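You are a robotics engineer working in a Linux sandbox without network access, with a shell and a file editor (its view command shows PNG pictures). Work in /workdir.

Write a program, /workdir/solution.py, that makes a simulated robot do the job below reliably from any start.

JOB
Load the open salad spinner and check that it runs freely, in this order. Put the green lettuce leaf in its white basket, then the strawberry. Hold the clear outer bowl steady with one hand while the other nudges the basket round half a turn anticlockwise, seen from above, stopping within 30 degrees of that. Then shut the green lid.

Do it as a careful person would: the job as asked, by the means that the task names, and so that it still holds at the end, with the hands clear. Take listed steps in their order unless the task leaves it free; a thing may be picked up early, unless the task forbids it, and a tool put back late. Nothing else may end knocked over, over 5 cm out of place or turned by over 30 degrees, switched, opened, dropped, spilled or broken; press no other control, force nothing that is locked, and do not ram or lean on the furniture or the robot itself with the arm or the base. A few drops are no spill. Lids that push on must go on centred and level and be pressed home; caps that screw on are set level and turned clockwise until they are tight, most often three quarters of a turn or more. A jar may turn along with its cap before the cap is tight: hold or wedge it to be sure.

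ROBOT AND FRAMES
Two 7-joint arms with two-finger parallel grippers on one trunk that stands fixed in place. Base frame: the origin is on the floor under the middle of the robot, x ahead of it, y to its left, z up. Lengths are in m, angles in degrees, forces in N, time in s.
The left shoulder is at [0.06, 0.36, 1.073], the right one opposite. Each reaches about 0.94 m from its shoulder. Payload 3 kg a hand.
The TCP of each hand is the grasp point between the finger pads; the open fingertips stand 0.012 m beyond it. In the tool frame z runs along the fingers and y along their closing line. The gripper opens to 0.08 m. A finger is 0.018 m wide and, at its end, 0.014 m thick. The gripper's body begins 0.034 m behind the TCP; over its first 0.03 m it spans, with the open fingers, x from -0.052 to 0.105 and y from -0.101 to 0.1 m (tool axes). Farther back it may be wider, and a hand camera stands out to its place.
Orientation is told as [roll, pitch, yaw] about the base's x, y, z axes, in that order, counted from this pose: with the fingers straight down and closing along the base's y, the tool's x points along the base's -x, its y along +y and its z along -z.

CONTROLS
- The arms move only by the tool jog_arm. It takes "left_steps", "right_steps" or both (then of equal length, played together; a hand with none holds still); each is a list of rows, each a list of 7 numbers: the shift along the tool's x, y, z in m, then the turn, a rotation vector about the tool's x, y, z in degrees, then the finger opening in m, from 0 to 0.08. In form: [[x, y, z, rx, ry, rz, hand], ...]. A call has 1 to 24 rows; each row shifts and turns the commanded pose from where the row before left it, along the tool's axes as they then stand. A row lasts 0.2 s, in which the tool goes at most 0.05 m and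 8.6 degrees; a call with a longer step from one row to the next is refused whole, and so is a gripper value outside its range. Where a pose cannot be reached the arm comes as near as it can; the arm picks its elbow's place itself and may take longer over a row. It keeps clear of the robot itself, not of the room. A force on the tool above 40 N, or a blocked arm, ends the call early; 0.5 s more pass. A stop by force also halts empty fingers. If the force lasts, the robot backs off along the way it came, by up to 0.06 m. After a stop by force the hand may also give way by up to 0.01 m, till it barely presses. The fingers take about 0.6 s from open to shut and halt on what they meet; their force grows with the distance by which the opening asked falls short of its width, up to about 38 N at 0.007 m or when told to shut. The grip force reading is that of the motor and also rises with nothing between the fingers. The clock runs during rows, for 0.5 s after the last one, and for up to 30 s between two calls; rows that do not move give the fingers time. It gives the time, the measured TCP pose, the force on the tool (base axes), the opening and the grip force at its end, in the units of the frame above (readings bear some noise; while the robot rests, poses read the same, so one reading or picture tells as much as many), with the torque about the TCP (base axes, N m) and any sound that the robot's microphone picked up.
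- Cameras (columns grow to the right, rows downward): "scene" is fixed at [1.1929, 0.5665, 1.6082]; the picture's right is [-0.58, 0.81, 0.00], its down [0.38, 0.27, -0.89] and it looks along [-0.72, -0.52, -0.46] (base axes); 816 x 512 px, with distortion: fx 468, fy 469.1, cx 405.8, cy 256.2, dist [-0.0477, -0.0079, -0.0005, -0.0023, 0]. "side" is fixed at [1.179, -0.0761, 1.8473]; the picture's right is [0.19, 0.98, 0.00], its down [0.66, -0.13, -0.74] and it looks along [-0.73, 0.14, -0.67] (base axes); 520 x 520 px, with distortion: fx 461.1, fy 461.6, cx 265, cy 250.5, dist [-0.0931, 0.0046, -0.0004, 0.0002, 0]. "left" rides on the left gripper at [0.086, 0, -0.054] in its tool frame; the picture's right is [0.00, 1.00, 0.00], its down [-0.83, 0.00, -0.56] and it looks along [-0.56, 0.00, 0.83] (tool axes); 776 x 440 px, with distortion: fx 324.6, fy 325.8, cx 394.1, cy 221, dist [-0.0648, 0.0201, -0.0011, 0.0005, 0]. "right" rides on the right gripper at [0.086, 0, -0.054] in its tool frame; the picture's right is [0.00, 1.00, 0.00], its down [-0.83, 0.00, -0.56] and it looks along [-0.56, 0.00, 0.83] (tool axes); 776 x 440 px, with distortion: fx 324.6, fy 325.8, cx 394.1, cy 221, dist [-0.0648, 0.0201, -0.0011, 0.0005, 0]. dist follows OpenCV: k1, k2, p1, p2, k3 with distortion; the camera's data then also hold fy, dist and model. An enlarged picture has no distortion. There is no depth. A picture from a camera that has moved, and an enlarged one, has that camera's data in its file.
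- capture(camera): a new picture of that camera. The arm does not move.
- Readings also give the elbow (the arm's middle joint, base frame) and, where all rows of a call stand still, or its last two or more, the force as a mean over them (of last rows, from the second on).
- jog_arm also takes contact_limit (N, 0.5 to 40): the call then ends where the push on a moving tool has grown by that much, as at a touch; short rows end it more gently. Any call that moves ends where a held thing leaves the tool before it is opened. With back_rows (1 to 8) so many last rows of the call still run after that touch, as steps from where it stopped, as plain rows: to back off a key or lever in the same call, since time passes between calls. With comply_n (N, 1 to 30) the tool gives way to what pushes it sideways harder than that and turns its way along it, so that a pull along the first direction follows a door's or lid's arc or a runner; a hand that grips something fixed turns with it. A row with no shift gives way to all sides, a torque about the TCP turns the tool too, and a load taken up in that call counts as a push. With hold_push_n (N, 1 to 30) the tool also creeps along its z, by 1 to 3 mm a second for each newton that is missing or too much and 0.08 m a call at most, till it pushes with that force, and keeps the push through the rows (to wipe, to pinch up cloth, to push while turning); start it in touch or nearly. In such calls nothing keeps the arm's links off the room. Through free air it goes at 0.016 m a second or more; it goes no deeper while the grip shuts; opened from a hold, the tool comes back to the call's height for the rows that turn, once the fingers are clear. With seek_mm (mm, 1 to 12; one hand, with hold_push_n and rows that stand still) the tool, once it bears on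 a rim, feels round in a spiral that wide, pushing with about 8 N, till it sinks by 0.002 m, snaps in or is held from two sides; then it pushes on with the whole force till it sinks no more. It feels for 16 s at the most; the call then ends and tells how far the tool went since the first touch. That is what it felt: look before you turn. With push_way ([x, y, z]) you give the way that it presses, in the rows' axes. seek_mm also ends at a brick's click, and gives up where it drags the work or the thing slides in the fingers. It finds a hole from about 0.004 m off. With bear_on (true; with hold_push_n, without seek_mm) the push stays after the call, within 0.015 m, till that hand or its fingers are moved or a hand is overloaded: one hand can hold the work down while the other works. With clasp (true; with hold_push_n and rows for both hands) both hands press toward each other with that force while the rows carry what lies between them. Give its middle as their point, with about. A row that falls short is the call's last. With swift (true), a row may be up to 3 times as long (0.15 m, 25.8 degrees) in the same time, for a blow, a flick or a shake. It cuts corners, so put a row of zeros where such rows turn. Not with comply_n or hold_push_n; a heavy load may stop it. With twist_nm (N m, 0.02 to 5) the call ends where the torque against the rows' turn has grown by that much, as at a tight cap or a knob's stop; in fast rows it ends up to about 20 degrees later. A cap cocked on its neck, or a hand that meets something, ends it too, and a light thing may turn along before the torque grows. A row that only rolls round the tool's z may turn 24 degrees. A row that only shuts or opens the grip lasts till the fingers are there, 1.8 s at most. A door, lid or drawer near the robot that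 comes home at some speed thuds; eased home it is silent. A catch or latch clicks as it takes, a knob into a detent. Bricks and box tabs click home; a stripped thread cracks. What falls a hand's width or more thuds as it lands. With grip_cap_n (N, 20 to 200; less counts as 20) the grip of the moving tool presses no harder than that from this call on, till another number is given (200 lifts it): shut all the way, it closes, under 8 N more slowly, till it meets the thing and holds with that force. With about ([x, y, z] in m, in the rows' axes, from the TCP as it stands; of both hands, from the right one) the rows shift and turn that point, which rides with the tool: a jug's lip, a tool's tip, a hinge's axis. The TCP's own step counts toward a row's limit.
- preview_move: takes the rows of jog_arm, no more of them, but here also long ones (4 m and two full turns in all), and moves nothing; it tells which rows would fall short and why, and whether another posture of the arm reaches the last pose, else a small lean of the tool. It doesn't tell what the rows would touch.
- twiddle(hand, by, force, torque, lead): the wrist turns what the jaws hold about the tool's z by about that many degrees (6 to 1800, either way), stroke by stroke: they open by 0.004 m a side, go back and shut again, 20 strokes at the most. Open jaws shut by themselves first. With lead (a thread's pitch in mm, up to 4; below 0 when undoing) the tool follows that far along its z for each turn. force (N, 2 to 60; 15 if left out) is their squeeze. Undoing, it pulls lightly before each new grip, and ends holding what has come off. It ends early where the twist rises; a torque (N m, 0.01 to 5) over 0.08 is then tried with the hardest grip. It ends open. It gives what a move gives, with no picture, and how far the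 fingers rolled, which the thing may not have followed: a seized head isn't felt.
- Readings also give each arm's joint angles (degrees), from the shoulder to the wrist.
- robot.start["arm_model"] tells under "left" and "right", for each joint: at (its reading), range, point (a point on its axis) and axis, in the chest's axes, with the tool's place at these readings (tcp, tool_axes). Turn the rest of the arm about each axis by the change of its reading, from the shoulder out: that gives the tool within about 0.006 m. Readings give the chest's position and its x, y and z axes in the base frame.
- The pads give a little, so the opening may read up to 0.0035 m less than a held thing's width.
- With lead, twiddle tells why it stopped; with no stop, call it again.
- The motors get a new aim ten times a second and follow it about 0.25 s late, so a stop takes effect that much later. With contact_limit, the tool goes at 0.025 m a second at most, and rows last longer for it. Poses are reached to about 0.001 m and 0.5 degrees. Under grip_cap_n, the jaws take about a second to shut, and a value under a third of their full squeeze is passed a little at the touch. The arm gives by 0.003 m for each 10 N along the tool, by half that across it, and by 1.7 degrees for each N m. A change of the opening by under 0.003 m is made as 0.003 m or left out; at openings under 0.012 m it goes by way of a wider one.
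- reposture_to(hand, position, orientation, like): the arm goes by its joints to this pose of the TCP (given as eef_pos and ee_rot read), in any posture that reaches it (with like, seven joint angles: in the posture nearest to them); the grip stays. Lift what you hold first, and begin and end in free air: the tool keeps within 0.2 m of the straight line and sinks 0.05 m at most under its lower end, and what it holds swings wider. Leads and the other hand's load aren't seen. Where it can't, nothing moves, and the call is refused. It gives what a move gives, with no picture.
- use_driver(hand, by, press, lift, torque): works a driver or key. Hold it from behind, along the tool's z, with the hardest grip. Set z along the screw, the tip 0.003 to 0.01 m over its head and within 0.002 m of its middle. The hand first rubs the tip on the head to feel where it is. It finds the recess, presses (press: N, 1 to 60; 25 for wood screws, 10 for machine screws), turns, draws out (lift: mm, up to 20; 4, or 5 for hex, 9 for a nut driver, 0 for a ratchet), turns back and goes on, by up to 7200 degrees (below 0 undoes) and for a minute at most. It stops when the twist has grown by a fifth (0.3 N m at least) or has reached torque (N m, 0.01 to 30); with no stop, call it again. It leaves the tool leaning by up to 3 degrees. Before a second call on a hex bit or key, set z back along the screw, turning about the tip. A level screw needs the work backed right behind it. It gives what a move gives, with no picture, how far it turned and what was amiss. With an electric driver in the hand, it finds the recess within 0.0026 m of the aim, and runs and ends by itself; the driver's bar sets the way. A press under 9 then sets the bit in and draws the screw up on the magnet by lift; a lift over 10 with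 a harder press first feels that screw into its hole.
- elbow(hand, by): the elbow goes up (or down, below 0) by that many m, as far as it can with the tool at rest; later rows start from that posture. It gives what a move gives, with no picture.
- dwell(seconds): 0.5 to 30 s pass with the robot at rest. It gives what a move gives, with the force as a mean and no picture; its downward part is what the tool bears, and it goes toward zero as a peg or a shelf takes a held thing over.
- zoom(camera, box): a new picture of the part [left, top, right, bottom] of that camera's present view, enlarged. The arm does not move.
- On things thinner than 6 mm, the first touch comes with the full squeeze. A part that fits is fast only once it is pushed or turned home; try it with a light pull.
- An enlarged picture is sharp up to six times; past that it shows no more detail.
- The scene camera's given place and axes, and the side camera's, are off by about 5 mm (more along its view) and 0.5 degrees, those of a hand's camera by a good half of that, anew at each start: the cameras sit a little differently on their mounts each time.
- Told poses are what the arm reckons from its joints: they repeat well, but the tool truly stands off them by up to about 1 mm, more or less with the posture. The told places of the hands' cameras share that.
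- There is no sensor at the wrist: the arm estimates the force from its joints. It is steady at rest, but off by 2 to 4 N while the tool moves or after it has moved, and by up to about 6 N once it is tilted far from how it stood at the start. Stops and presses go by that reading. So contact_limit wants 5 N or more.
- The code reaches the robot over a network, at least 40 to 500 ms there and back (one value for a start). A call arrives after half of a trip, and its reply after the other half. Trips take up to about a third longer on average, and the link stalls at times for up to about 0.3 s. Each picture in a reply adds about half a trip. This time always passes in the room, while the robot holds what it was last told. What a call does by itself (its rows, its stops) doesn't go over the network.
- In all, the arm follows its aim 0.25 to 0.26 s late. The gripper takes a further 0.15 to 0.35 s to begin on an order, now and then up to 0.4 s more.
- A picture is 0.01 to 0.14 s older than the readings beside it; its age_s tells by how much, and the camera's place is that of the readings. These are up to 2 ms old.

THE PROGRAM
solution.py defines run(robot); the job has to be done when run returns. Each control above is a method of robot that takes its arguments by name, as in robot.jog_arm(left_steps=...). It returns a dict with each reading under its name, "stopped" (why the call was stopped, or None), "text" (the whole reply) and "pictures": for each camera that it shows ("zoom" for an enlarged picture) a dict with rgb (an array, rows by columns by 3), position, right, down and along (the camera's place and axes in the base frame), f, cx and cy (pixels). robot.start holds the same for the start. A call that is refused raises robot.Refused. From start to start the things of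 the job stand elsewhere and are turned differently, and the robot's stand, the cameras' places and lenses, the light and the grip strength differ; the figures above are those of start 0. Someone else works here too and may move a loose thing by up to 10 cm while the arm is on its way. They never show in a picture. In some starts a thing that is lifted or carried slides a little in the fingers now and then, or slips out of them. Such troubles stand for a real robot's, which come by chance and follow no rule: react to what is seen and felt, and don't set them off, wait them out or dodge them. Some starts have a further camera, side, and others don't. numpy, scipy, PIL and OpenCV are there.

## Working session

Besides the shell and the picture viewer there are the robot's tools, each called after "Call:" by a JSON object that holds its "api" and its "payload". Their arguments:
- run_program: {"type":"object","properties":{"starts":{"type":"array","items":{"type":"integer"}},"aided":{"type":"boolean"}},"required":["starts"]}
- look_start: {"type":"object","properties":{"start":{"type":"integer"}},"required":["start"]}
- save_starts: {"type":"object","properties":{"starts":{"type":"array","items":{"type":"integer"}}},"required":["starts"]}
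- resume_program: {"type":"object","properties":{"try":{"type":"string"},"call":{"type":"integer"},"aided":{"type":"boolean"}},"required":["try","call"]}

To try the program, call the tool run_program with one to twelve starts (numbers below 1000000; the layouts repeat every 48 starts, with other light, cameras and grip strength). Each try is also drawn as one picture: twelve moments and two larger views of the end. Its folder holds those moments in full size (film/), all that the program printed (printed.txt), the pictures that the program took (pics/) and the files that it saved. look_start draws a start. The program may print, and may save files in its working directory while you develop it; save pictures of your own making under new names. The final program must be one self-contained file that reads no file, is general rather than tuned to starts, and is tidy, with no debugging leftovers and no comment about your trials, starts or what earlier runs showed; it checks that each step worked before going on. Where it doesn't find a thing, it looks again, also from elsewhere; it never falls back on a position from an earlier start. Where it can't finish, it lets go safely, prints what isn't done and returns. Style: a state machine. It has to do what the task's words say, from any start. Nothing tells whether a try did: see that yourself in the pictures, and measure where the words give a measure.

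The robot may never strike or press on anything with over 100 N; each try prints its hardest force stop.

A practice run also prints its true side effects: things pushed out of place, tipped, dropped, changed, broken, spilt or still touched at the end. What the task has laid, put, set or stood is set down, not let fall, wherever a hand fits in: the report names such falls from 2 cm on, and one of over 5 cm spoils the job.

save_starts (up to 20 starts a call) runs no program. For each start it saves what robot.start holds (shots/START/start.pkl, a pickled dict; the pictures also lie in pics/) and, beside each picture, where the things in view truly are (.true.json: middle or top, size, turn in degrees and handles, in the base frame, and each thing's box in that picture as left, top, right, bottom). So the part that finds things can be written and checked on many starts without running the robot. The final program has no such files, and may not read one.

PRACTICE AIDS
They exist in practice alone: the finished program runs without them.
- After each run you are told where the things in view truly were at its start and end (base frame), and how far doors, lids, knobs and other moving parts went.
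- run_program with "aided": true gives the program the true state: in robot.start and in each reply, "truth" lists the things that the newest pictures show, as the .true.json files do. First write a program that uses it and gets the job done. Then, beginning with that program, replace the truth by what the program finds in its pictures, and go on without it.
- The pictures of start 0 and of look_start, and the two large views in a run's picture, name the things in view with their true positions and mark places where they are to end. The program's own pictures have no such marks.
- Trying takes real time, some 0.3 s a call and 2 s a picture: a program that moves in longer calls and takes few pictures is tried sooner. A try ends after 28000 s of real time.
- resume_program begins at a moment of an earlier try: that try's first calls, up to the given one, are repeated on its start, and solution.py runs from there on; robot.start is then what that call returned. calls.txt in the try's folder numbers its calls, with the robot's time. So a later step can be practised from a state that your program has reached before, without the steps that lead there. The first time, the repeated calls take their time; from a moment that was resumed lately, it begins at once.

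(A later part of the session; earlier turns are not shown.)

```bash
cd /workdir && ls && ls src && wc -l src/* && head -80 runs/008_start23/printed.txt && ls runs/008_start23/pics | head -50
```

```text
build.py
data.py
devlib.py
exp.py
geo.py
pics
runs
shots
show_truth.py
solution.py
src
start0
t1.py
t10.py
t11.py
t12.py
t13.py
t14.py
t15.py
t16.py
t17.py
t2.py
t3.py
t4.py
t5.py
t6.py
t7.py
t8.py
t9.py
tmp
a_base.py
b_vision.py
c_arm.py
d_moves.py
e_rig.py
f_job.py
z_dev.py
  140 src/a_base.py
  261 src/b_vision.py
  312 src/c_arm.py
  130 src/d_moves.py
   91 src/e_rig.py
  408 src/f_job.py
   17 src/z_dev.py
 1359 total
STATE survey 0.0
    spinner Spinner(centre=array([ 0.5986,  0.0214, -0.    ]), facing=np.float64(-0.004749195243522131), lid=np.float64(1.8325957145940461)) 2.0526152
     lettuce leaf Sighting(position=array([ 0.5705, -0.2458,  0.9045]), axis=np.float64(-0.4246811055416069), weight=np.float64(3.916320233025498), eyes=4)
     strawberry Sighting(position=array([0.7108, 0.4417, 0.9145]), axis=np.float64(0.0), weight=np.float64(1.8729273355759526), eyes=3)
STATE choose 0.0
STATE pick 0.0
    plan grasping right cost 0.35 fault 0.0000 [-0.022  0.073  0.    -0.001 -0.009 -0.006  0.   ] [ -5.   2.  15. 123.   2.  59.  35.]
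    plan placing right cost 0.94 fault 0.0000 [-3.539  0.16   0.381 -0.001  0.     0.955] [  22.   25.   22.   80.  -26.   93. -109.]
         8.6 left repost at [0.3802 0.3958 1.4645] off [ 0.2  0.4 -0.1] F [-0.9 -3.4 -1.6] gap 0.0800/0.0800 0.1 N 
      posture off [ 0.4  0.3 -0.2 -0.2 -0.1  0.2  0.1]
        10.7 left repost at [0.2375 0.6138 1.467 ] off [-0.5 -0.2 -0.2] F [ 0.8 -0.4  0.3] gap 0.0800/0.0800 0.1 N 
      posture off [ 0.6 -0.2 -0.4  0.3 -0.1 -0.2  0.1]
        12.7 right jog_ar at [ 0.3906 -0.1258  1.4008] off [0. 0. 0.] F [ 0.5 -0.3  0.6] gap 0.0710/0.0710 0.1 N 
        14.1 right repost at [ 0.5347 -0.1631  1.2196] off [ 0.3 -0.   0.3] F [-0.4  0.5  1.1] gap 0.0710/0.0710 0.1 N 
      posture off [ 1.2  0.2 -1.1 -0.2 -0.1  0.1  0.2]
        15.5 right repost at [ 0.583  -0.2583  1.0227] off [ 0.1 -0.3 -0.5] F [0.2 0.6 1.9] gap 0.0710/0.0710 0.1 N 
      posture off [ 9.6 -0.  -9.6  0.1  0.5 -0.1 -0.2]
pick: the right arm took another posture
STATE recover 15.5
        truth {'leaf': ([0.566, -0.242, 0.904], -113.0, 0), 'strawberry': ([0.707, 0.45, 0.914], 84.0, 0), 'sp': ([0.606, 0.02, 0.964], -90.0, 0), 'basket': -0.0, 'lid': 105.0, 'bottle': ([0.985, -0.27, 1.014], -90.0, 0), 'cap': ([0.861, -0.017, 0.908], 90.0, 0), 'tumbler': ([0.87, -0.4, 0.953], 90.0, 0), 'tin': ([0.838, -0.04, 0.91], 94.0, 0), 'crank': -0.0}
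        truth {'leaf': ([0.566, -0.242, 0.904], -113.0, 0), 'strawberry': ([0.707, 0.45, 0.914], 84.0, 0), 'sp': ([0.606, 0.02, 0.964], -90.0, 0), 'basket': -0.0, 'lid': 105.0, 'bottle': ([0.985, -0.27, 1.014], -90.0, 0), 'cap': ([0.861, -0.017, 0.908], 90.0, 0), 'tumbler': ([0.87, -0.4, 0.953], 90.0, 0), 'tin': ([0.838, -0.04, 0.91], 94.0, 0), 'crank': -0.0}
        truth {'leaf': ([0.566, -0.242, 0.904], -113.0, 0), 'strawberry': ([0.707, 0.45, 0.914], 84.0, 0), 'sp': ([0.606, 0.02, 0.964], -90.0, 0), 'basket': -0.0, 'lid': 105.0, 'bottle': ([0.985, -0.27, 1.014], -90.0, 0), 'cap': ([0.861, -0.017, 0.908], 90.0, 0), 'tumbler': ([0.87, -0.4, 0.953], 90.0, 0), 'tin': ([0.838, -0.04, 0.91], 94.0, 0), 'crank': -0.0}
        truth {'leaf': ([0.566, -0.242, 0.904], -113.0, 0), 'strawberry': ([0.707, 0.45, 0.914], 84.0, 0), 'sp': ([0.606, 0.02, 0.964], -90.0, 0), 'basket': -0.0, 'lid': 105.0, 'bottle': ([0.985, -0.27, 1.014], -90.0, 0), 'cap': ([0.861, -0.017, 0.908], 90.0, 0), 'tumbler': ([0.87, -0.4, 0.953], 90.0, 0), 'tin': ([0.838, -0.04, 0.91], 94.0, 0), 'crank': -0.0}
STATE survey 15.5
    spinner Spinner(centre=array([0.6052, 0.0074, 0.    ]), facing=np.float64(0.012268754379098468), lid=np.float64(1.8325957145940461)) 0.5659299
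        20.5 right repost at [ 0.2373 -0.6145  1.4671] off [-0.5 -0.7 -0.1] F [0.2 0.9 2.1] gap 0.0710/0.0710 0.2 N 
      posture off [ 0.8  0.  -0.5  0.  -0.1  0.   0.4]
        22.8 left repost at [0.3704 0.36   1.4672] off [ 0.3 -0.   0. ] F [-0.4  0.7  1.9] gap 0.0800/0.0800 0.1 N 
      posture off [-0.2  0.   0.1  0.   0.1 -0.1 -0.2]
        truth {'leaf': ([0.566, -0.242, 0.904], -113.0, 0), 'strawberry': ([0.707, 0.45, 0.914], 84.0, 0), 'sp': ([0.606, 0.02, 0.964], -90.0, 0), 'basket': -0.0, 'lid': 105.0}
    spinner Spinner(centre=array([ 0.5986,  0.0225, -0.    ]), facing=np.float64(-0.009894156757337402), lid=np.float64(1.8325957145940461)) 1.5401901
     lettuce leaf Sighting(position=array([ 0.5711, -0.244 ,  0.9045]), axis=np.float64(-0.4144862912677119), weight=np.float64(2.9544004033311024), eyes=3)
     strawberry Sighting(position=array([0.7133, 0.4509, 0.9145]), axis=np.float64(0.0), weight=np.float64(0.44858726709818825), eyes=2)
STATE choose 22.8
STATE pick 22.8
    plan grasping right cost 0.43 fault 0.0000 [ 0.023  0.01   0.     0.    -0.008 -0.002  0.   ] [-15.   0.  27. 125.   0.  55.  34.]
    plan placing right cost 0.99 fault 0.0000 [ 0.702  0.136 -0.369 -0.    -0.002  0.956] [ -0.  35.  54.  79. -47.  93.  13.]
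        30.1 left repost at [0.3355 0.5036 1.4671] off [ 0.2  0.4 -0.2] F [-1.3 -2.5  0.6] gap 0.0800/0.0800 0.0 N 
      posture off [ 1.2  0.1 -0.8 -0.1 -0.2  0.   0.5]
        31.7 left repost at [0.2378 0.6138 1.4667] off [-0.2 -0.2 -0.5] F [ 1.2 -1.5  2. ] gap 0.0800/0.0800 0.1 N 
      posture off [ 0.9 -0.2 -0.5  0.3 -0.2 -0.3  0.2]
        33.1 right jog_ar at [ 0.2377 -0.6136  1.4673] off [-0.1  0.2  0.1] F [-0.6 -0.5  0.8] gap 0.0710/0.0710 0.0 N 
        35.5 right repost at [ 0.517  -0.5324  1.2632] off [-1.4 -0.6  0.5] F [-0.4 -0.7  1.5] gap 0.0710/0.0710 0.1 N 
      posture off [ 1.2  0.1 -1.1 -0.1 -0.3  0.4  0.1]
        37.0 right repost at [ 0.578  -0.2496  1.0229] off [-1.4  0.1 -0.1] F [ 0.7 -1.2  1.5] gap 0.0710/0.0710 0.1 N 
      posture off [-1.4 -0.1  1.5  0.  -0.4  0.3  0.3]
        truth {'leaf': ([0.566, -0.242, 0.904], -113.0, 0), 'strawberry': ([0.707, 0.45, 0.914], 84.0, 0), 'sp': ([0.606, 0.02, 0.964], -90.0, 0), 'basket': -0.0, 'lid': 105.0, 'cap': ([0.861, -0.017, 0.908], 90.0, 0), 'bottle': ([0.985, -0.27, 1.014], -90.0, 0), 'tumbler': ([0.87, -0.4, 0.953], 90.0, 0), 'tin': ([0.838, -0.04, 0.91], 94.0, 0), 'crank': -0.0}
    food [Sighting(position=array([ 0.5712, -0.2439,  0.9045]), axis=np.float64(2.729104120128537), weight=np.float64(0.8046563417642278), eyes=1)]
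    plan grasping right cost 0.12 fault 0.0000 [ 0.023  0.01   0.     0.    -0.008 -0.002  0.   ] [-16.   0.  28. 125.   0.  55.  34.]
        43.2 right jog_ar at [ 0.571  -0.244   0.9141] off [-0.4  0.   0.5] F [-2.3  0.3  2.3] gap 0.0710/0.0710 0.0 N 
        truth {'leaf': ([0.566, -0.242, 0.904], -113.0, 0), 'strawberry': ([0.707, 0.45, 0.914], 84.0, 0), 'sp': ([0.606, 0.02, 0.964], -90.0, 0), 'basket': -0.0, 'lid': 105.0, 'cap': ([0.861, -0.017, 0.908], 90.0, 0), 'tin': ([0.838, -0.04, 0.91], 94.0, 0), 'bottle': ([0.985, -0.27, 1.014], -90.0, 0), 'tumbler': ([0.87, -0.4, 0.953], 90.0, 0), 'crank': -0.0}
        45.1 right jog_ar at [ 0.5709 -0.2439  0.914 ] off [-0.5  0.1  0.4] F [-2.3  0.1  2.2] gap 0.0580/0.0580 0.1 N 
        46.5 right jog_ar at [ 0.5709 -0.2439  0.914 ] off [-0.5  0.1  0.4] F [-2.2  0.2  2.3] gap 0.0550/0.0548 0.0 N 
        47.9 right jog_ar at [ 0.5709 -0.2439  0.914 ] off [-0.5  0.1  0.4] F [-2.2  0.3  2.2] gap 0.0520/0.0516 0.0 N 
        49.3 right jog_ar at [ 0.5709 -0.244   0.914 ] off [-0.5  0.   0.4] F [-2.2  0.2  2.1] gap 0.0480/0.0484 0.1 N 
        50.7 right jog_ar at [ 0.5709 -0.2439  0.914 ] off [-0.5  0.1  0.4] F [-2.3  0.2  2.1] gap 0.0450/0.0452 0.1 N 
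        52.1 right jog_ar at [ 0.5709 -0.2439  0.914 ] off [-0.5  0.1  0.4] F [-2.3  0.3  2.3] gap 0.0424/0.0420 2.2 N 
        53.5 right jog_ar at [ 0.5709 -0.2439  0.914 ] off [-0.5  0.1  0.4] F [-2.2  0.1  2.2] gap 0.0464/0.0462 0.0 N 
        54.8 right jog_ar at [ 0.5709 -0.2439  0.914 ] off [-0.5  0.1  0.4] F [-2.2  0.3  2.3] gap 0.0410/0.0410 5.2 N stopped in row 4 (right hand): the held thing left the tool; the commanded pose is now the measured one stopped in row 4 (right hand): the held thing left the tool; the commanded pose is now the measured one
        57.4 right jog_ar at [ 0.5791 -0.2493  1.0224] off [-0.3  0.2 -0.6] F [-0.6 -1.1  0.8] gap 0.0410/0.0410 5.6 N 
STATE place 57.4
        59.3 right repost at [ 0.5824 -0.1245  1.1402] off [ 0.4  0.7 -0. ] F [ 0.  -0.9  1.5] gap 0.0410/0.0410 5.7 N 
      posture off [ 2.9 -0.  -3.  -0.3  0.2  0.1 -0.4]
        61.0 right repost at [ 0.6223 -0.0054  1.0991] off [-0.3  0.4  0.1] F [-1.1 -1.1  1.6] gap 0.0410/0.0410 5.2 N 
      posture off [ 1.9 -1.3 -3.2 -0.1  2.  -0.9 -0.9]
        truth {'leaf': ([0.62, -0.012, 1.091], -48.0, 22), 'strawberry': ([0.707, 0.45, 0.914], 84.0, 0), 'sp': ([0.606, 0.02, 0.964], -90.0, 0), 'basket': -0.0, 'lid': 105.0, 'crank': -0.0, 'cap': ([0.861, -0.063, 0.908], 90.0, 0), 'carafe': ([0.838, 0.23, 0.995], -90.0, 0), 'tin': ([0.838, -0.04, 0.91], 94.0, 0), 'bottle': ([0.9, -0.195, 1.014], -90.0, 0), 'funnel': ([0.959, 0.06, 0.962], 130.0, 0)}
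    ring [0.6013 0.0184 0.    ] [ 0.5986  0.0225 -0.    ]
    plan placing right cost 0.71 fault 0.0000 [ 0.702  0.136 -0.369 -0.    -0.002  0.956] [  1.  33.  51.  79. -45.  91.  12.]
        67.8 right jog_ar at [ 0.6255 -0.0093  0.9576] off [0.2 0.6 1.2] F [-1.  -0.8  4.2] gap 0.0410/0.0410 5.2 N 
        truth {'leaf': ([0.622, -0.016, 0.949], -48.0, 22), 'strawberry': ([0.707, 0.45, 0.914], 84.0, 0), 'sp': ([0.606, 0.02, 0.964], -90.0, 0), 'basket': 0.2, 'lid': 105.0, 'cap': ([0.861, -0.063, 0.908], 90.0, 0), 'tin': ([0.838, -0.04, 0.91], 94.0, 0), 'crank': -0.0, 'carafe': ([0.838, 0.23, 0.995], -90.0, 0), 'bottle': ([0.9, -0.195, 1.014], -90.0, 0), 'funnel': ([0.959, 0.06, 0.962], 130.0, 0)}
        69.9 right jog_ar at [ 0.6254 -0.0093  0.9572] off [0.1 0.6 0.8] F [-1.4 -0.1  4.1] gap 0.0530/0.0530 0.1 N 
        73.1 right jog_ar at [ 0.6259 -0.0101  1.099 ] off [ 0.6 -0.2 -0. ] F [-0.7  0.1 -0.3] gap 0.0530/0.0530 0.1 N 
STATE inspect 73.1
    plan looking right cost 0.57 fault 0.0000 [-0.056  0.044 -0.011  0.358] [  1.  32.  51.  64. -48.  72.  49.]
        74.3 left repost at [0.2377 0.6138 1.467 ] off [-0.3 -0.2 -0.2] F [0.6 0.2 0. ] gap 0.0800/0.0800 0.1 N 
      posture off [ 1.  -0.1 -0.6  0.2 -0.2 -0.2  0.3]
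        76.1 right repost at [0.7195 0.0161 1.2727] off [ 0.8 -0.3  0.2] F [-2.7 -0.2 -1.5] gap 0.0530/0.0530 0.0 N 
      posture off [ 0.2  0.3  0.  -0.5 -0.1  0.3  0. ]
        truth {'leaf': ([0.623, -0.019, 0.92], -49.0, 0), 'strawberry': ([0.707, 0.45, 0.914], 84.0, 0), 'sp': ([0.605, 0.02, 0.964], -90.0, 0), 'basket': 0.1, 'lid': 105.0, 'crank': -0.0, 'carafe': ([0.838, 0.23, 0.995], -90.0, 0), 'cap': ([0.861, -0.063, 0.908], 90.0, 0), 'tin': ([0.838, -0.04, 0.91], 94.0, 0), 'bottle': ([0.9, -0.195, 1.014], -90.0, 0), 'funnel': ([0.959, 0.06, 0.962], 130.0, 0)}
inspect: the basket does not show
000_left.json
000_left.png
000_right.json
000_right.png
000_scene.json
000_scene.png
000_side.json
000_side.png
008_scene.json
008_scene.png
009_side.json
009_side.png
010_left.json
010_left.png
011_right.json
011_right.png
015_left.json
015_left.png
023_right.json
023_right.png
026_right.json
026_right.png
041_right.json
041_right.png
044_right.json
044_right.png
050_right.json
050_right.png
051_scene.json
051_scene.png
052_side.json
052_side.png
053_left.json
053_left.png
054_right.json
054_right.png
058_left.json
058_left.png
059_scene.json
059_scene.png
060_side.json
060_side.png
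066_right.json
066_right.png
072_left.json
072_left.png
077_right.json
077_right.png
081_left.json
081_left.png
```

```bash
cd /workdir && cat src/a_base.py src/b_vision.py
```

```text
"""Load a salad spinner, turn its basket half a turn while holding the bowl, and shut the lid.

The job is a state machine (class Job).  It rests on a model of the spinner that is fitted to the
pictures, and on a model of the arms with which every move is checked before it is made.
Lengths are in metres and angles in radians, unless a name or a comment says otherwise.
"""
from dataclasses import dataclass, replace

import cv2
import numpy as np
from scipy.ndimage import map_coordinates
from scipy.sparse.csgraph import dijkstra
from scipy.spatial.distance import cdist
from scipy.spatial.transform import Rotation

HANDS = ("left", "right")
X, Y, Z = IDENTITY = np.eye(3)
FINGERS_DOWN = np.diag([-1.0, 1.0, -1.0])
rad = np.radians

# Heights in the base frame and sizes of the things.
COUNTER_Z = 0.900
FLOOR_Z = 0.916                       # the basket's floor
RING_R, RING_Z = 0.1045, 1.0133       # the basket's top ring
RIM_R, RIM_Z = 0.1225, 1.020          # the middle of the bowl's wall, at its rim
HINGE_R, HINGE_Z = 0.135, 1.026
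LID_R, LID_HALF, LID_OPEN = 0.125, 0.005, rad(105)
TAB_END, TAB_WIDTH = 0.283, 0.050     # the lid's tab: its end from the hinge, and its width
FINGERTIP, FINGER_HALF = 0.0115, 0.009


@dataclass(frozen=True)
class Food:
    name: str
    length: float
    width: float
    height: float


LEAF = Food("lettuce leaf", 0.088, 0.043, 0.009)
BERRY = Food("strawberry", 0.034, 0.031, 0.029)


class Trouble(Exception):
    """A step did not work as planned."""


# ---------------------------------------------------------------- geometry

def norm(v):
    return np.sqrt(np.einsum("...i,...i->...", v, v))


def unit(v):
    return v / (norm(v)[..., None] + 1e-12)


def wrap(angle):
    return (angle + np.pi) % (2 * np.pi) - np.pi


def heading(angle):
    """The level unit vector at this angle from the base's x."""
    return np.stack([np.cos(angle), np.sin(angle), np.zeros_like(angle)], -1)


def turn(axis, angle):
    """Rotation matrices about one unit axis."""
    x, y, z = axis
    k, angle = np.array([[0, -z, y], [z, 0, -x], [-y, x, 0]]), np.asarray(angle)[..., None, None]
    return IDENTITY + np.sin(angle) * k + (1 - np.cos(angle)) * (k @ k)


def apply(rot, v):
    return np.einsum("...ij,...j->...i", rot, v)


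def grid(*axes):
    return np.stack(np.meshgrid(*axes, indexing="ij"), -1).reshape(-1, len(axes))


def to_segment(points, a, b):
    a, way = np.asarray(a), np.subtract(b, a)
    along = np.clip((points - a) @ way / (way @ way), 0, 1)
    return norm(points - a - along[..., None] * way)


def to_box(*excess):
    """Signed distance to a box, from how far a point lies outside it along each axis."""
    outside = np.sqrt(sum(np.maximum(e, 0) ** 2 for e in excess))
    return outside + np.minimum(np.maximum.reduce(excess), 0)


def lid_frame(centre, facing, angle):
    """Hinge point, and the axes from hinge to tab, along the hinge and out of the lid's top."""
    out, angle = heading(facing), np.asarray(angle)[..., None]
    hinge = centre + HINGE_R * out + HINGE_Z * Z
    radial = np.sin(angle) * Z - np.cos(angle) * out
    return hinge, radial, np.cross(out, Z), np.cos(angle) * Z + np.sin(angle) * out


@dataclass(frozen=True)
class Spinner:
    centre: np.ndarray                # the basket's axis, at z = 0
    facing: float                     # the direction from there to the hinge
    lid: float = LID_OPEN

    def frame(self, angle=None):
        return lid_frame(self.centre, self.facing, self.lid if angle is None else angle)

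    def to_bowl(self, points):
        d = points - self.centre
        section = np.stack([np.hypot(d[..., 0], d[..., 1]), d[..., 2]], -1)
        outer = to_segment(section, (0.099, COUNTER_Z), (RIM_R, RIM_Z - 0.003))
        inner = to_segment(section, (0.084, FLOOR_Z), (RING_R, RING_Z - 0.003))
        return np.minimum(outer, inner) - 0.003

    def to_lid(self, points, angle=None):
        """Distance to the lid with its hinge, tab and crank."""
        hinge, *axes = self.frame(angle)
        r, s, n = (np.einsum("...i,...i->...", points - hinge, axis) for axis in axes)
        s, from_middle = np.abs(s), np.hypot(r - HINGE_R, s)
        return np.minimum.reduce([
            to_box(from_middle - LID_R, np.abs(n) - LID_HALF - 0.001),
            to_box(np.abs(r - HINGE_R) - (TAB_END - HINGE_R), s - TAB_WIDTH / 2, np.abs(n) - LID_HALF),
            to_box(np.hypot(r, n) - 0.018, s - 0.033),
            to_box(np.abs(r - 0.11) - 0.048, s - 0.022, np.abs(n - 0.017) - 0.016),
            to_box(np.hypot(r - 0.075, s) - 0.018, np.abs(n - 0.05) - 0.05)])

    def outlines(self):
        """Point sets whose hulls cover the opaque green parts, with some room to spare."""
        hinge, *axes = self.frame()
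        a = np.linspace(0, 2 * np.pi, 24)
        disc = np.c_[HINGE_R + (LID_R + 0.008) * np.cos(a), (LID_R + 0.008) * np.sin(a), 0 * a]
        parts = (np.r_[disc + 0.012 * Z, disc - 0.012 * Z],
                 grid((0.25, TAB_END + 0.012), (-0.036, 0.036), (-0.014, 0.014)),
                 grid((-0.034, 0.02), (-0.042, 0.042), (-0.024, 0.024)))
        return [hinge + part @ np.array(axes) for part in parts]


# ---------------------------------------------------------------- vision

# Where the dark pad meets the light finger, on the open finger at +y (tool frame).
PAD_EDGES = np.array([[[0.0062, 0.05074, 0.0072], [0.0062, 0.05082, -0.0036]],
                      [[0.0062, 0.04724, -0.0068], [0.0062, 0.04224, -0.0118]]])


class View:
    """One picture with its camera and the colour maps drawn from it."""

    def __init__(self, picture, shift=0.0, fixed=False):
        self.position = np.asarray(picture["position"]) + shift
        self.axes = np.array([picture[k] for k in ("right", "down", "along")])
        self.focal = np.array([picture["f"], picture.get("fy", picture["f"])])
        self.middle = np.array([picture["cx"], picture["cy"]])
        self.dist = np.array(picture.get("dist", np.zeros(5)), float)
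        self.fixed = fixed
        self.rgb = cv2.GaussianBlur(np.asarray(picture["rgb"], np.float32), (0, 0), 0.7)
        hue, saturation, value = cv2.split(cv2.cvtColor(self.rgb, cv2.COLOR_RGB2HSV))
        self.light = np.log(self.rgb.min(2) + 15)
        self.green = (np.clip((32 - np.abs(hue - 94)) / 6, 0, 1) * np.clip((saturation - 0.2) / 0.12, 0, 1)
                      * np.clip((value - 35) / 20, 0, 1))
        self.leafy = (np.abs(hue - 88) < 26) & (saturation > 0.3) & (value > 70)
        self.red = ((hue < 9) | (hue > 340)) & (saturation > 0.5) & (value > 50)

    def project(self, points):
        """Pixel places of points; those out of the lens's field land far outside the picture."""
        d = (points - self.position) @ self.axes.T
        depth = np.maximum(d[..., 2], 1e-3)
        x, y = d[..., 0] / depth, d[..., 1] / depth
        r2 = np.minimum(x * x + y * y, 2.5)
        k1, k2, p1, p2, k3 = self.dist
        scale = 1 + r2 * (k1 + r2 * (k2 + r2 * k3))
        inside = r2 < 2.5
        bent = np.stack([x * scale + inside * (2 * p1 * x * y + p2 * (r2 + 2 * x * x)),
                         y * scale + inside * (2 * p2 * x * y + p1 * (r2 + 2 * y * y))], -1)
        return np.clip(self.middle + self.focal * bent, -2e4, 2e4)

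    def rays(self, pixels):
        """Directions through pixels, of unit depth."""
        matrix = np.array([[self.focal[0], 0, self.middle[0]], [0, self.focal[1], self.middle[1]], [0, 0, 1]])
        flat = cv2.undistortPoints(np.asarray(pixels, float).reshape(-1, 1, 2), matrix, self.dist)[:, 0]
        return np.c_[flat, np.ones(len(flat))] @ self.axes

    def shows(self, pixels):
        return ((pixels > 1) & (pixels < np.array(self.light.shape[::-1]) - 2)).all(-1)

    @staticmethod
    def sample(image, pixels):
        return map_coordinates(image, [pixels[..., 1], pixels[..., 0]], output=np.float32, order=1, mode="nearest")

    def across(self, points, tangents):
        """Pixel places of points on a curve, and the curve's unit normals in the picture."""
        pixels = self.project(points)
        way = unit(self.project(points + 1e-3 * tangents) - pixels)
        return pixels, np.stack([way[..., 1], -way[..., 0]], -1)

    def pixels_for(self, size, points):
        return np.maximum(size * self.focal[0] / norm(points - self.position), 1.5)[..., None]


def climb(score, start, spans, rounds, count=7):
    """The best point of score, by ever finer grids round the best one so far."""
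    best, spans = np.array(start, float), np.array(spans, float)
    for _ in range(rounds):
        tried = best + grid(*(np.linspace(-s, s, count) for s in spans))
        values = score(tried)
        best, spans = tried[np.argmax(values)], spans * 3 / count
    return best, values.max()


def mount_error(picture, position, rot):
    """How far a hand's camera sits from its told place (tool axes), from the look of the open fingers."""
    view = View(picture)
    along = np.linspace(0, 1, 10)[:, None, None]
    edge = (PAD_EDGES[:, 0] + along * np.diff(PAD_EDGES, axis=1)[:, 0]).reshape(-1, 3)
    way = np.tile(unit(np.diff(PAD_EDGES, axis=1)[:, 0]), (10, 1))
    points, tangents = (np.r_[v, v * (1, -1, 1)] for v in (edge, way))
    side = np.sign(points[:, 1:2])

    def score(shifts):
        pixels, normal = view.across(position + (points - shifts[:, None]) @ rot.T, tangents @ rot.T)
        step = (view.sample(view.light, pixels + 1.2 * side * normal)
                - view.sample(view.light, pixels - 1.2 * side * normal))
        return np.tanh(step / 0.6).mean(1)

    rough, _ = climb(score, np.zeros(3), [0.009] * 3, 1, count=31)
    shift, value = climb(score, rough, [0.0008] * 3, 3)
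    return shift if value > 0.45 else np.zeros(3)


def ring_score(view, centres, width=0.0038):
    """How well a thin white ring shows round each of these axes."""
    a = np.linspace(0, 2 * np.pi, 72, endpoint=False)
    points = centres[:, None] + RING_R * heading(a) + RING_Z * Z
    pixels, normal = view.across(points, heading(a + np.pi / 2))
    aside = normal * view.pixels_for(width, points)
    on, before, after = (view.sample(view.light, pixels + k * aside) for k in (0, -1, 1))
    return (np.tanh((on - np.maximum(before, after)) / 0.25).clip(0) * view.shows(pixels)).mean(1)


def lid_score(view, centres, facings, angles, width=0.004):
    """How well the edge of a green disc shows, for each of these places of the lid."""
    hinge, radial, lateral, top = (v[..., None, :] for v in lid_frame(centres, facings, angles))
    a = np.linspace(0.25, 2 * np.pi - 0.25, 48)[:, None]
    middle, out = hinge + HINGE_R * radial, np.cos(a) * radial + np.sin(a) * lateral
    sight = middle + LID_R * out - view.position
    face = -np.sign((sight * out).sum(-1) * (sight * top).sum(-1))[..., None]
    points = middle + LID_R * out + face * LID_HALF * top
    pixels, normal = view.across(points, np.cos(a) * lateral - np.sin(a) * radial)
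    normal *= np.sign(((pixels - view.project(middle)) * normal).sum(-1))[..., None]
    score = 0
    for k in (0.5, 1.0):
        aside = k * normal * view.pixels_for(width, points)
        score = score + view.sample(view.green, pixels - aside) - view.sample(view.green, pixels + aside)
    return (score / 2 * view.shows(pixels)).mean(-1)


def fit_spinner(views, guess, span, swing):
    """The spinner's place near a guess that suits the pictures best, and its score."""
    def score(tried, width):
        centres = tried * (1, 1, 0)
        return sum((0.5 if view.fixed else 1.0) * (lid_score(view, centres, tried[:, 2], guess.lid, width)
                                                   + 2 * ring_score(view, centres)) for view in views)

    best, _ = climb(lambda t: score(t, span / 2), [*guess.centre[:2], guess.facing], [span, span, swing], 2)
    best, value = climb(lambda t: score(t, 0.004), best, [span / 3, span / 3, swing / 3], 3)
    return Spinner(best * (1, 1, 0), wrap(best[2]), guess.lid), value


def find_spinner(views):
    """Search the whole workspace for the open spinner.  Gives it with its score."""
    hinge, radial, _, _ = lid_frame(np.zeros(3), 0.0, LID_OPEN)
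    setback, _, height = hinge + HINGE_R * radial
    middles = grid(np.arange(0.1, 1.2, 0.02), np.arange(-1.0, 1.0, 0.02), [height])
    votes = sum(view.sample(view.green, view.project(middles)) * view.shows(view.project(middles)) for view in views)
    middles = middles[votes >= min(0.5 * votes.max(), 1.5)][:1500]
    facings = np.tile(np.linspace(-np.pi, np.pi, 30, endpoint=False), len(middles))
    centres = np.repeat(middles, 30, 0) * (1, 1, 0) - setback * heading(facings)
    scores = sum(lid_score(view, centres, facings, LID_OPEN, 0.025) for view in views)
    fits = []
    for _ in range(4):
        i = np.argmax(scores)
        fits.append(fit_spinner(views, Spinner(centres[i], facings[i]), 0.03, rad(10)))
        scores[norm(centres - centres[i]) < 0.06] = -np.inf
    return max(fits, key=lambda fit: fit[1])


def centre_on_ring(view, spinner):
    """The basket's axis from a close picture, or None where the ring does not show well."""
    score = lambda tried: ring_score(view, np.c_[tried, np.zeros(len(tried))])
    rough, _ = climb(score, spinner.centre[:2], [0.018] * 2, 1, count=25)
    best, value = climb(score, rough, [0.002] * 2, 3)
    return np.r_[best, 0] if value > 0.15 else None


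@dataclass(frozen=True)
class Sighting:
    position: np.ndarray
    axis: float                       # the direction of the thing's length
    weight: float = 1.0
    eyes: int = 1                     # from how many places it was seen


def hidden_by_lid(view, spinner):
    mask = np.zeros(view.light.shape, np.uint8)
    for part in spinner.outlines():
        part = part[(part - view.position) @ view.axes[2] > 0.01]
        if len(part) > 2:
            cv2.fillConvexPoly(mask, cv2.convexHull(view.project(part).astype(np.int32)), 1)
    return mask > 0


def sightings(view, food, spinner, ground=COUNTER_Z):
    """Patches of the picture that have this food's colour, and about its size if they lie on the ground."""
    hidden = hidden_by_lid(view, spinner)
    mask = (view.leafy & ~hidden if food is LEAF else view.red).astype(np.uint8)
    mask = cv2.morphologyEx(cv2.morphologyEx(mask, cv2.MORPH_CLOSE, np.ones((3, 3))), cv2.MORPH_OPEN, np.ones((2, 2)))
    count, labels, stats, _ = cv2.connectedComponentsWithStats(mask)
    near_lid = cv2.dilate(hidden.astype(np.uint8), np.ones((3, 3))) > 0
    found = []
    for label in np.flatnonzero(stats[:, cv2.CC_STAT_AREA] >= 20)[1:]:
        rows, columns = np.nonzero(labels == label)
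        pixels = np.c_[columns, rows] - 0.5
        rays = view.rays(pixels)
        if unit(rays)[:, 2].max() > -0.05:
            continue
        depth = (ground + food.height / 2 - view.position[2]) / rays[:, 2]
        if food is LEAF:
            points = view.position + depth[:, None] * rays
            position = np.average(points, 0, depth ** 3)
            spread, axes = np.linalg.eigh(np.cov(points[:, :2].T, aweights=depth ** 3))
            misfit = np.log(4 * np.sqrt(spread + 1e-9) / (food.width, food.length)) / (0.35, 0.25)
            axis = np.arctan2(axes[1, 1], axes[0, 1])
        else:
            solid = norm(rays) ** -3 / view.focal.prod()
            sight = unit(np.average(unit(rays), 0, solid))
            distance = (ground + food.height / 2 - view.position[2]) / sight[2]
            position, axis = view.position + distance * sight, 0.0
            outline = 4 * np.sqrt(np.linalg.eigvalsh(np.cov(unit(rays).T))[1:] + 1e-9)
            sizes = np.r_[2 * np.sqrt(solid.sum() / np.pi), outline] * distance
            misfit = np.log(sizes / (0.029, 0.027, 0.032)) / 0.3
        cut = near_lid[rows, columns].any() or not view.shows(pixels).all()
        weight = np.exp(-0.5 * (misfit ** 2).sum()) * (0.5 if cut else 1.0)
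        if weight > 0.02 and position[0] > 0.1 and norm(position[:2]) < 1.25:
            found.append(Sighting(position, axis, weight))
    return found


def find_food(views, food, spinner):
    """The place on the counter where most pictures agree that the food lies, or None."""
    seen = [(s, view) for view in views for s in sightings(view, food, spinner)
            if 0.1 < norm(s.position[:2] - spinner.centre[:2]) < 0.8]
    best = None
    for one, _ in seen:
        group = [(s, view) for s, view in seen if norm(s.position - one.position) < 0.04]
        eyes = len({tuple(view.position.round(1)) for _, view in group})
        support = sum(s.weight for s, _ in group) + 0.3 * (eyes - 1)
        if support > 0.3 and (best is None or support > best.weight):
            trust = np.array([s.weight * ((view.position - s.position)[2] / norm(view.position - s.position) ** 2) ** 2
                              * (0.3 if view.fixed else 1.0) for s, view in group])
            axis = np.angle(trust @ np.exp(2j * np.array([s.axis for s, _ in group]))) / 2
            best = Sighting(np.average([s.position for s, _ in group], 0, trust), axis, support, eyes)
    return best


class Contents:
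    """What a picture from above shows in the basket, mapped by radius and bearing."""
    RADII, BEARINGS = np.arange(0.001, 0.088, 0.002), rad(np.arange(360.0))
    SPOTS = RADII[:, None, None] * heading(BEARINGS)
    AREAS = RADII[:, None] * 0.002 * rad(1)

    def __init__(self, view, spinner):
        self.centre, self.maps = spinner.centre, {}
        for food, mask in ((LEAF, view.leafy & ~hidden_by_lid(view, spinner)), (BERRY, view.red)):
            pixels = view.project(spinner.centre + self.SPOTS + (FLOOR_Z + food.height / 2) * Z)
            share = view.sample(mask.astype(np.float32), pixels) * view.shows(pixels)
            self.maps[food] = share * self.AREAS / (np.pi / 4 * food.length * food.width)

    def holds(self, food):
        return self.maps[food].sum() > 0.25

    def length_of(self, food):
        """The two ends of the food's middle line."""
        spots, weights = self.SPOTS.reshape(-1, 3), self.maps[food].ravel()
        spread, axes = np.linalg.eigh(np.cov(spots.T, aweights=weights))
        return self.centre + np.average(spots, 0, weights) + np.outer((-1.5, 1.5), np.sqrt(spread[2]) * axes[:, 2])

    def turned_since(self, before, expected):
        """The angle near the expected one by which the contents have gone round, anticlockwise."""
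        match = 0.1 * np.cos(self.BEARINGS - expected)
        for food, worth in ((LEAF, 1.0), (BERRY, 0.5)):
            now, then = (np.fft.rfft(np.sqrt(c.maps[food] / (c.maps[food].sum() + 1e-9))) for c in (self, before))
            match = match + worth * np.fft.irfft(now * then.conj()).sum(0)
        return expected + wrap(self.BEARINGS[np.argmax(match)] - expected)


def lid_angle(views, spinner):
    """How far the lid stands open."""
    angles = rad(np.arange(0, 106.0))
    return angles[np.argmax(sum(lid_score(view, spinner.centre, spinner.facing, angles) for view in views))]
```

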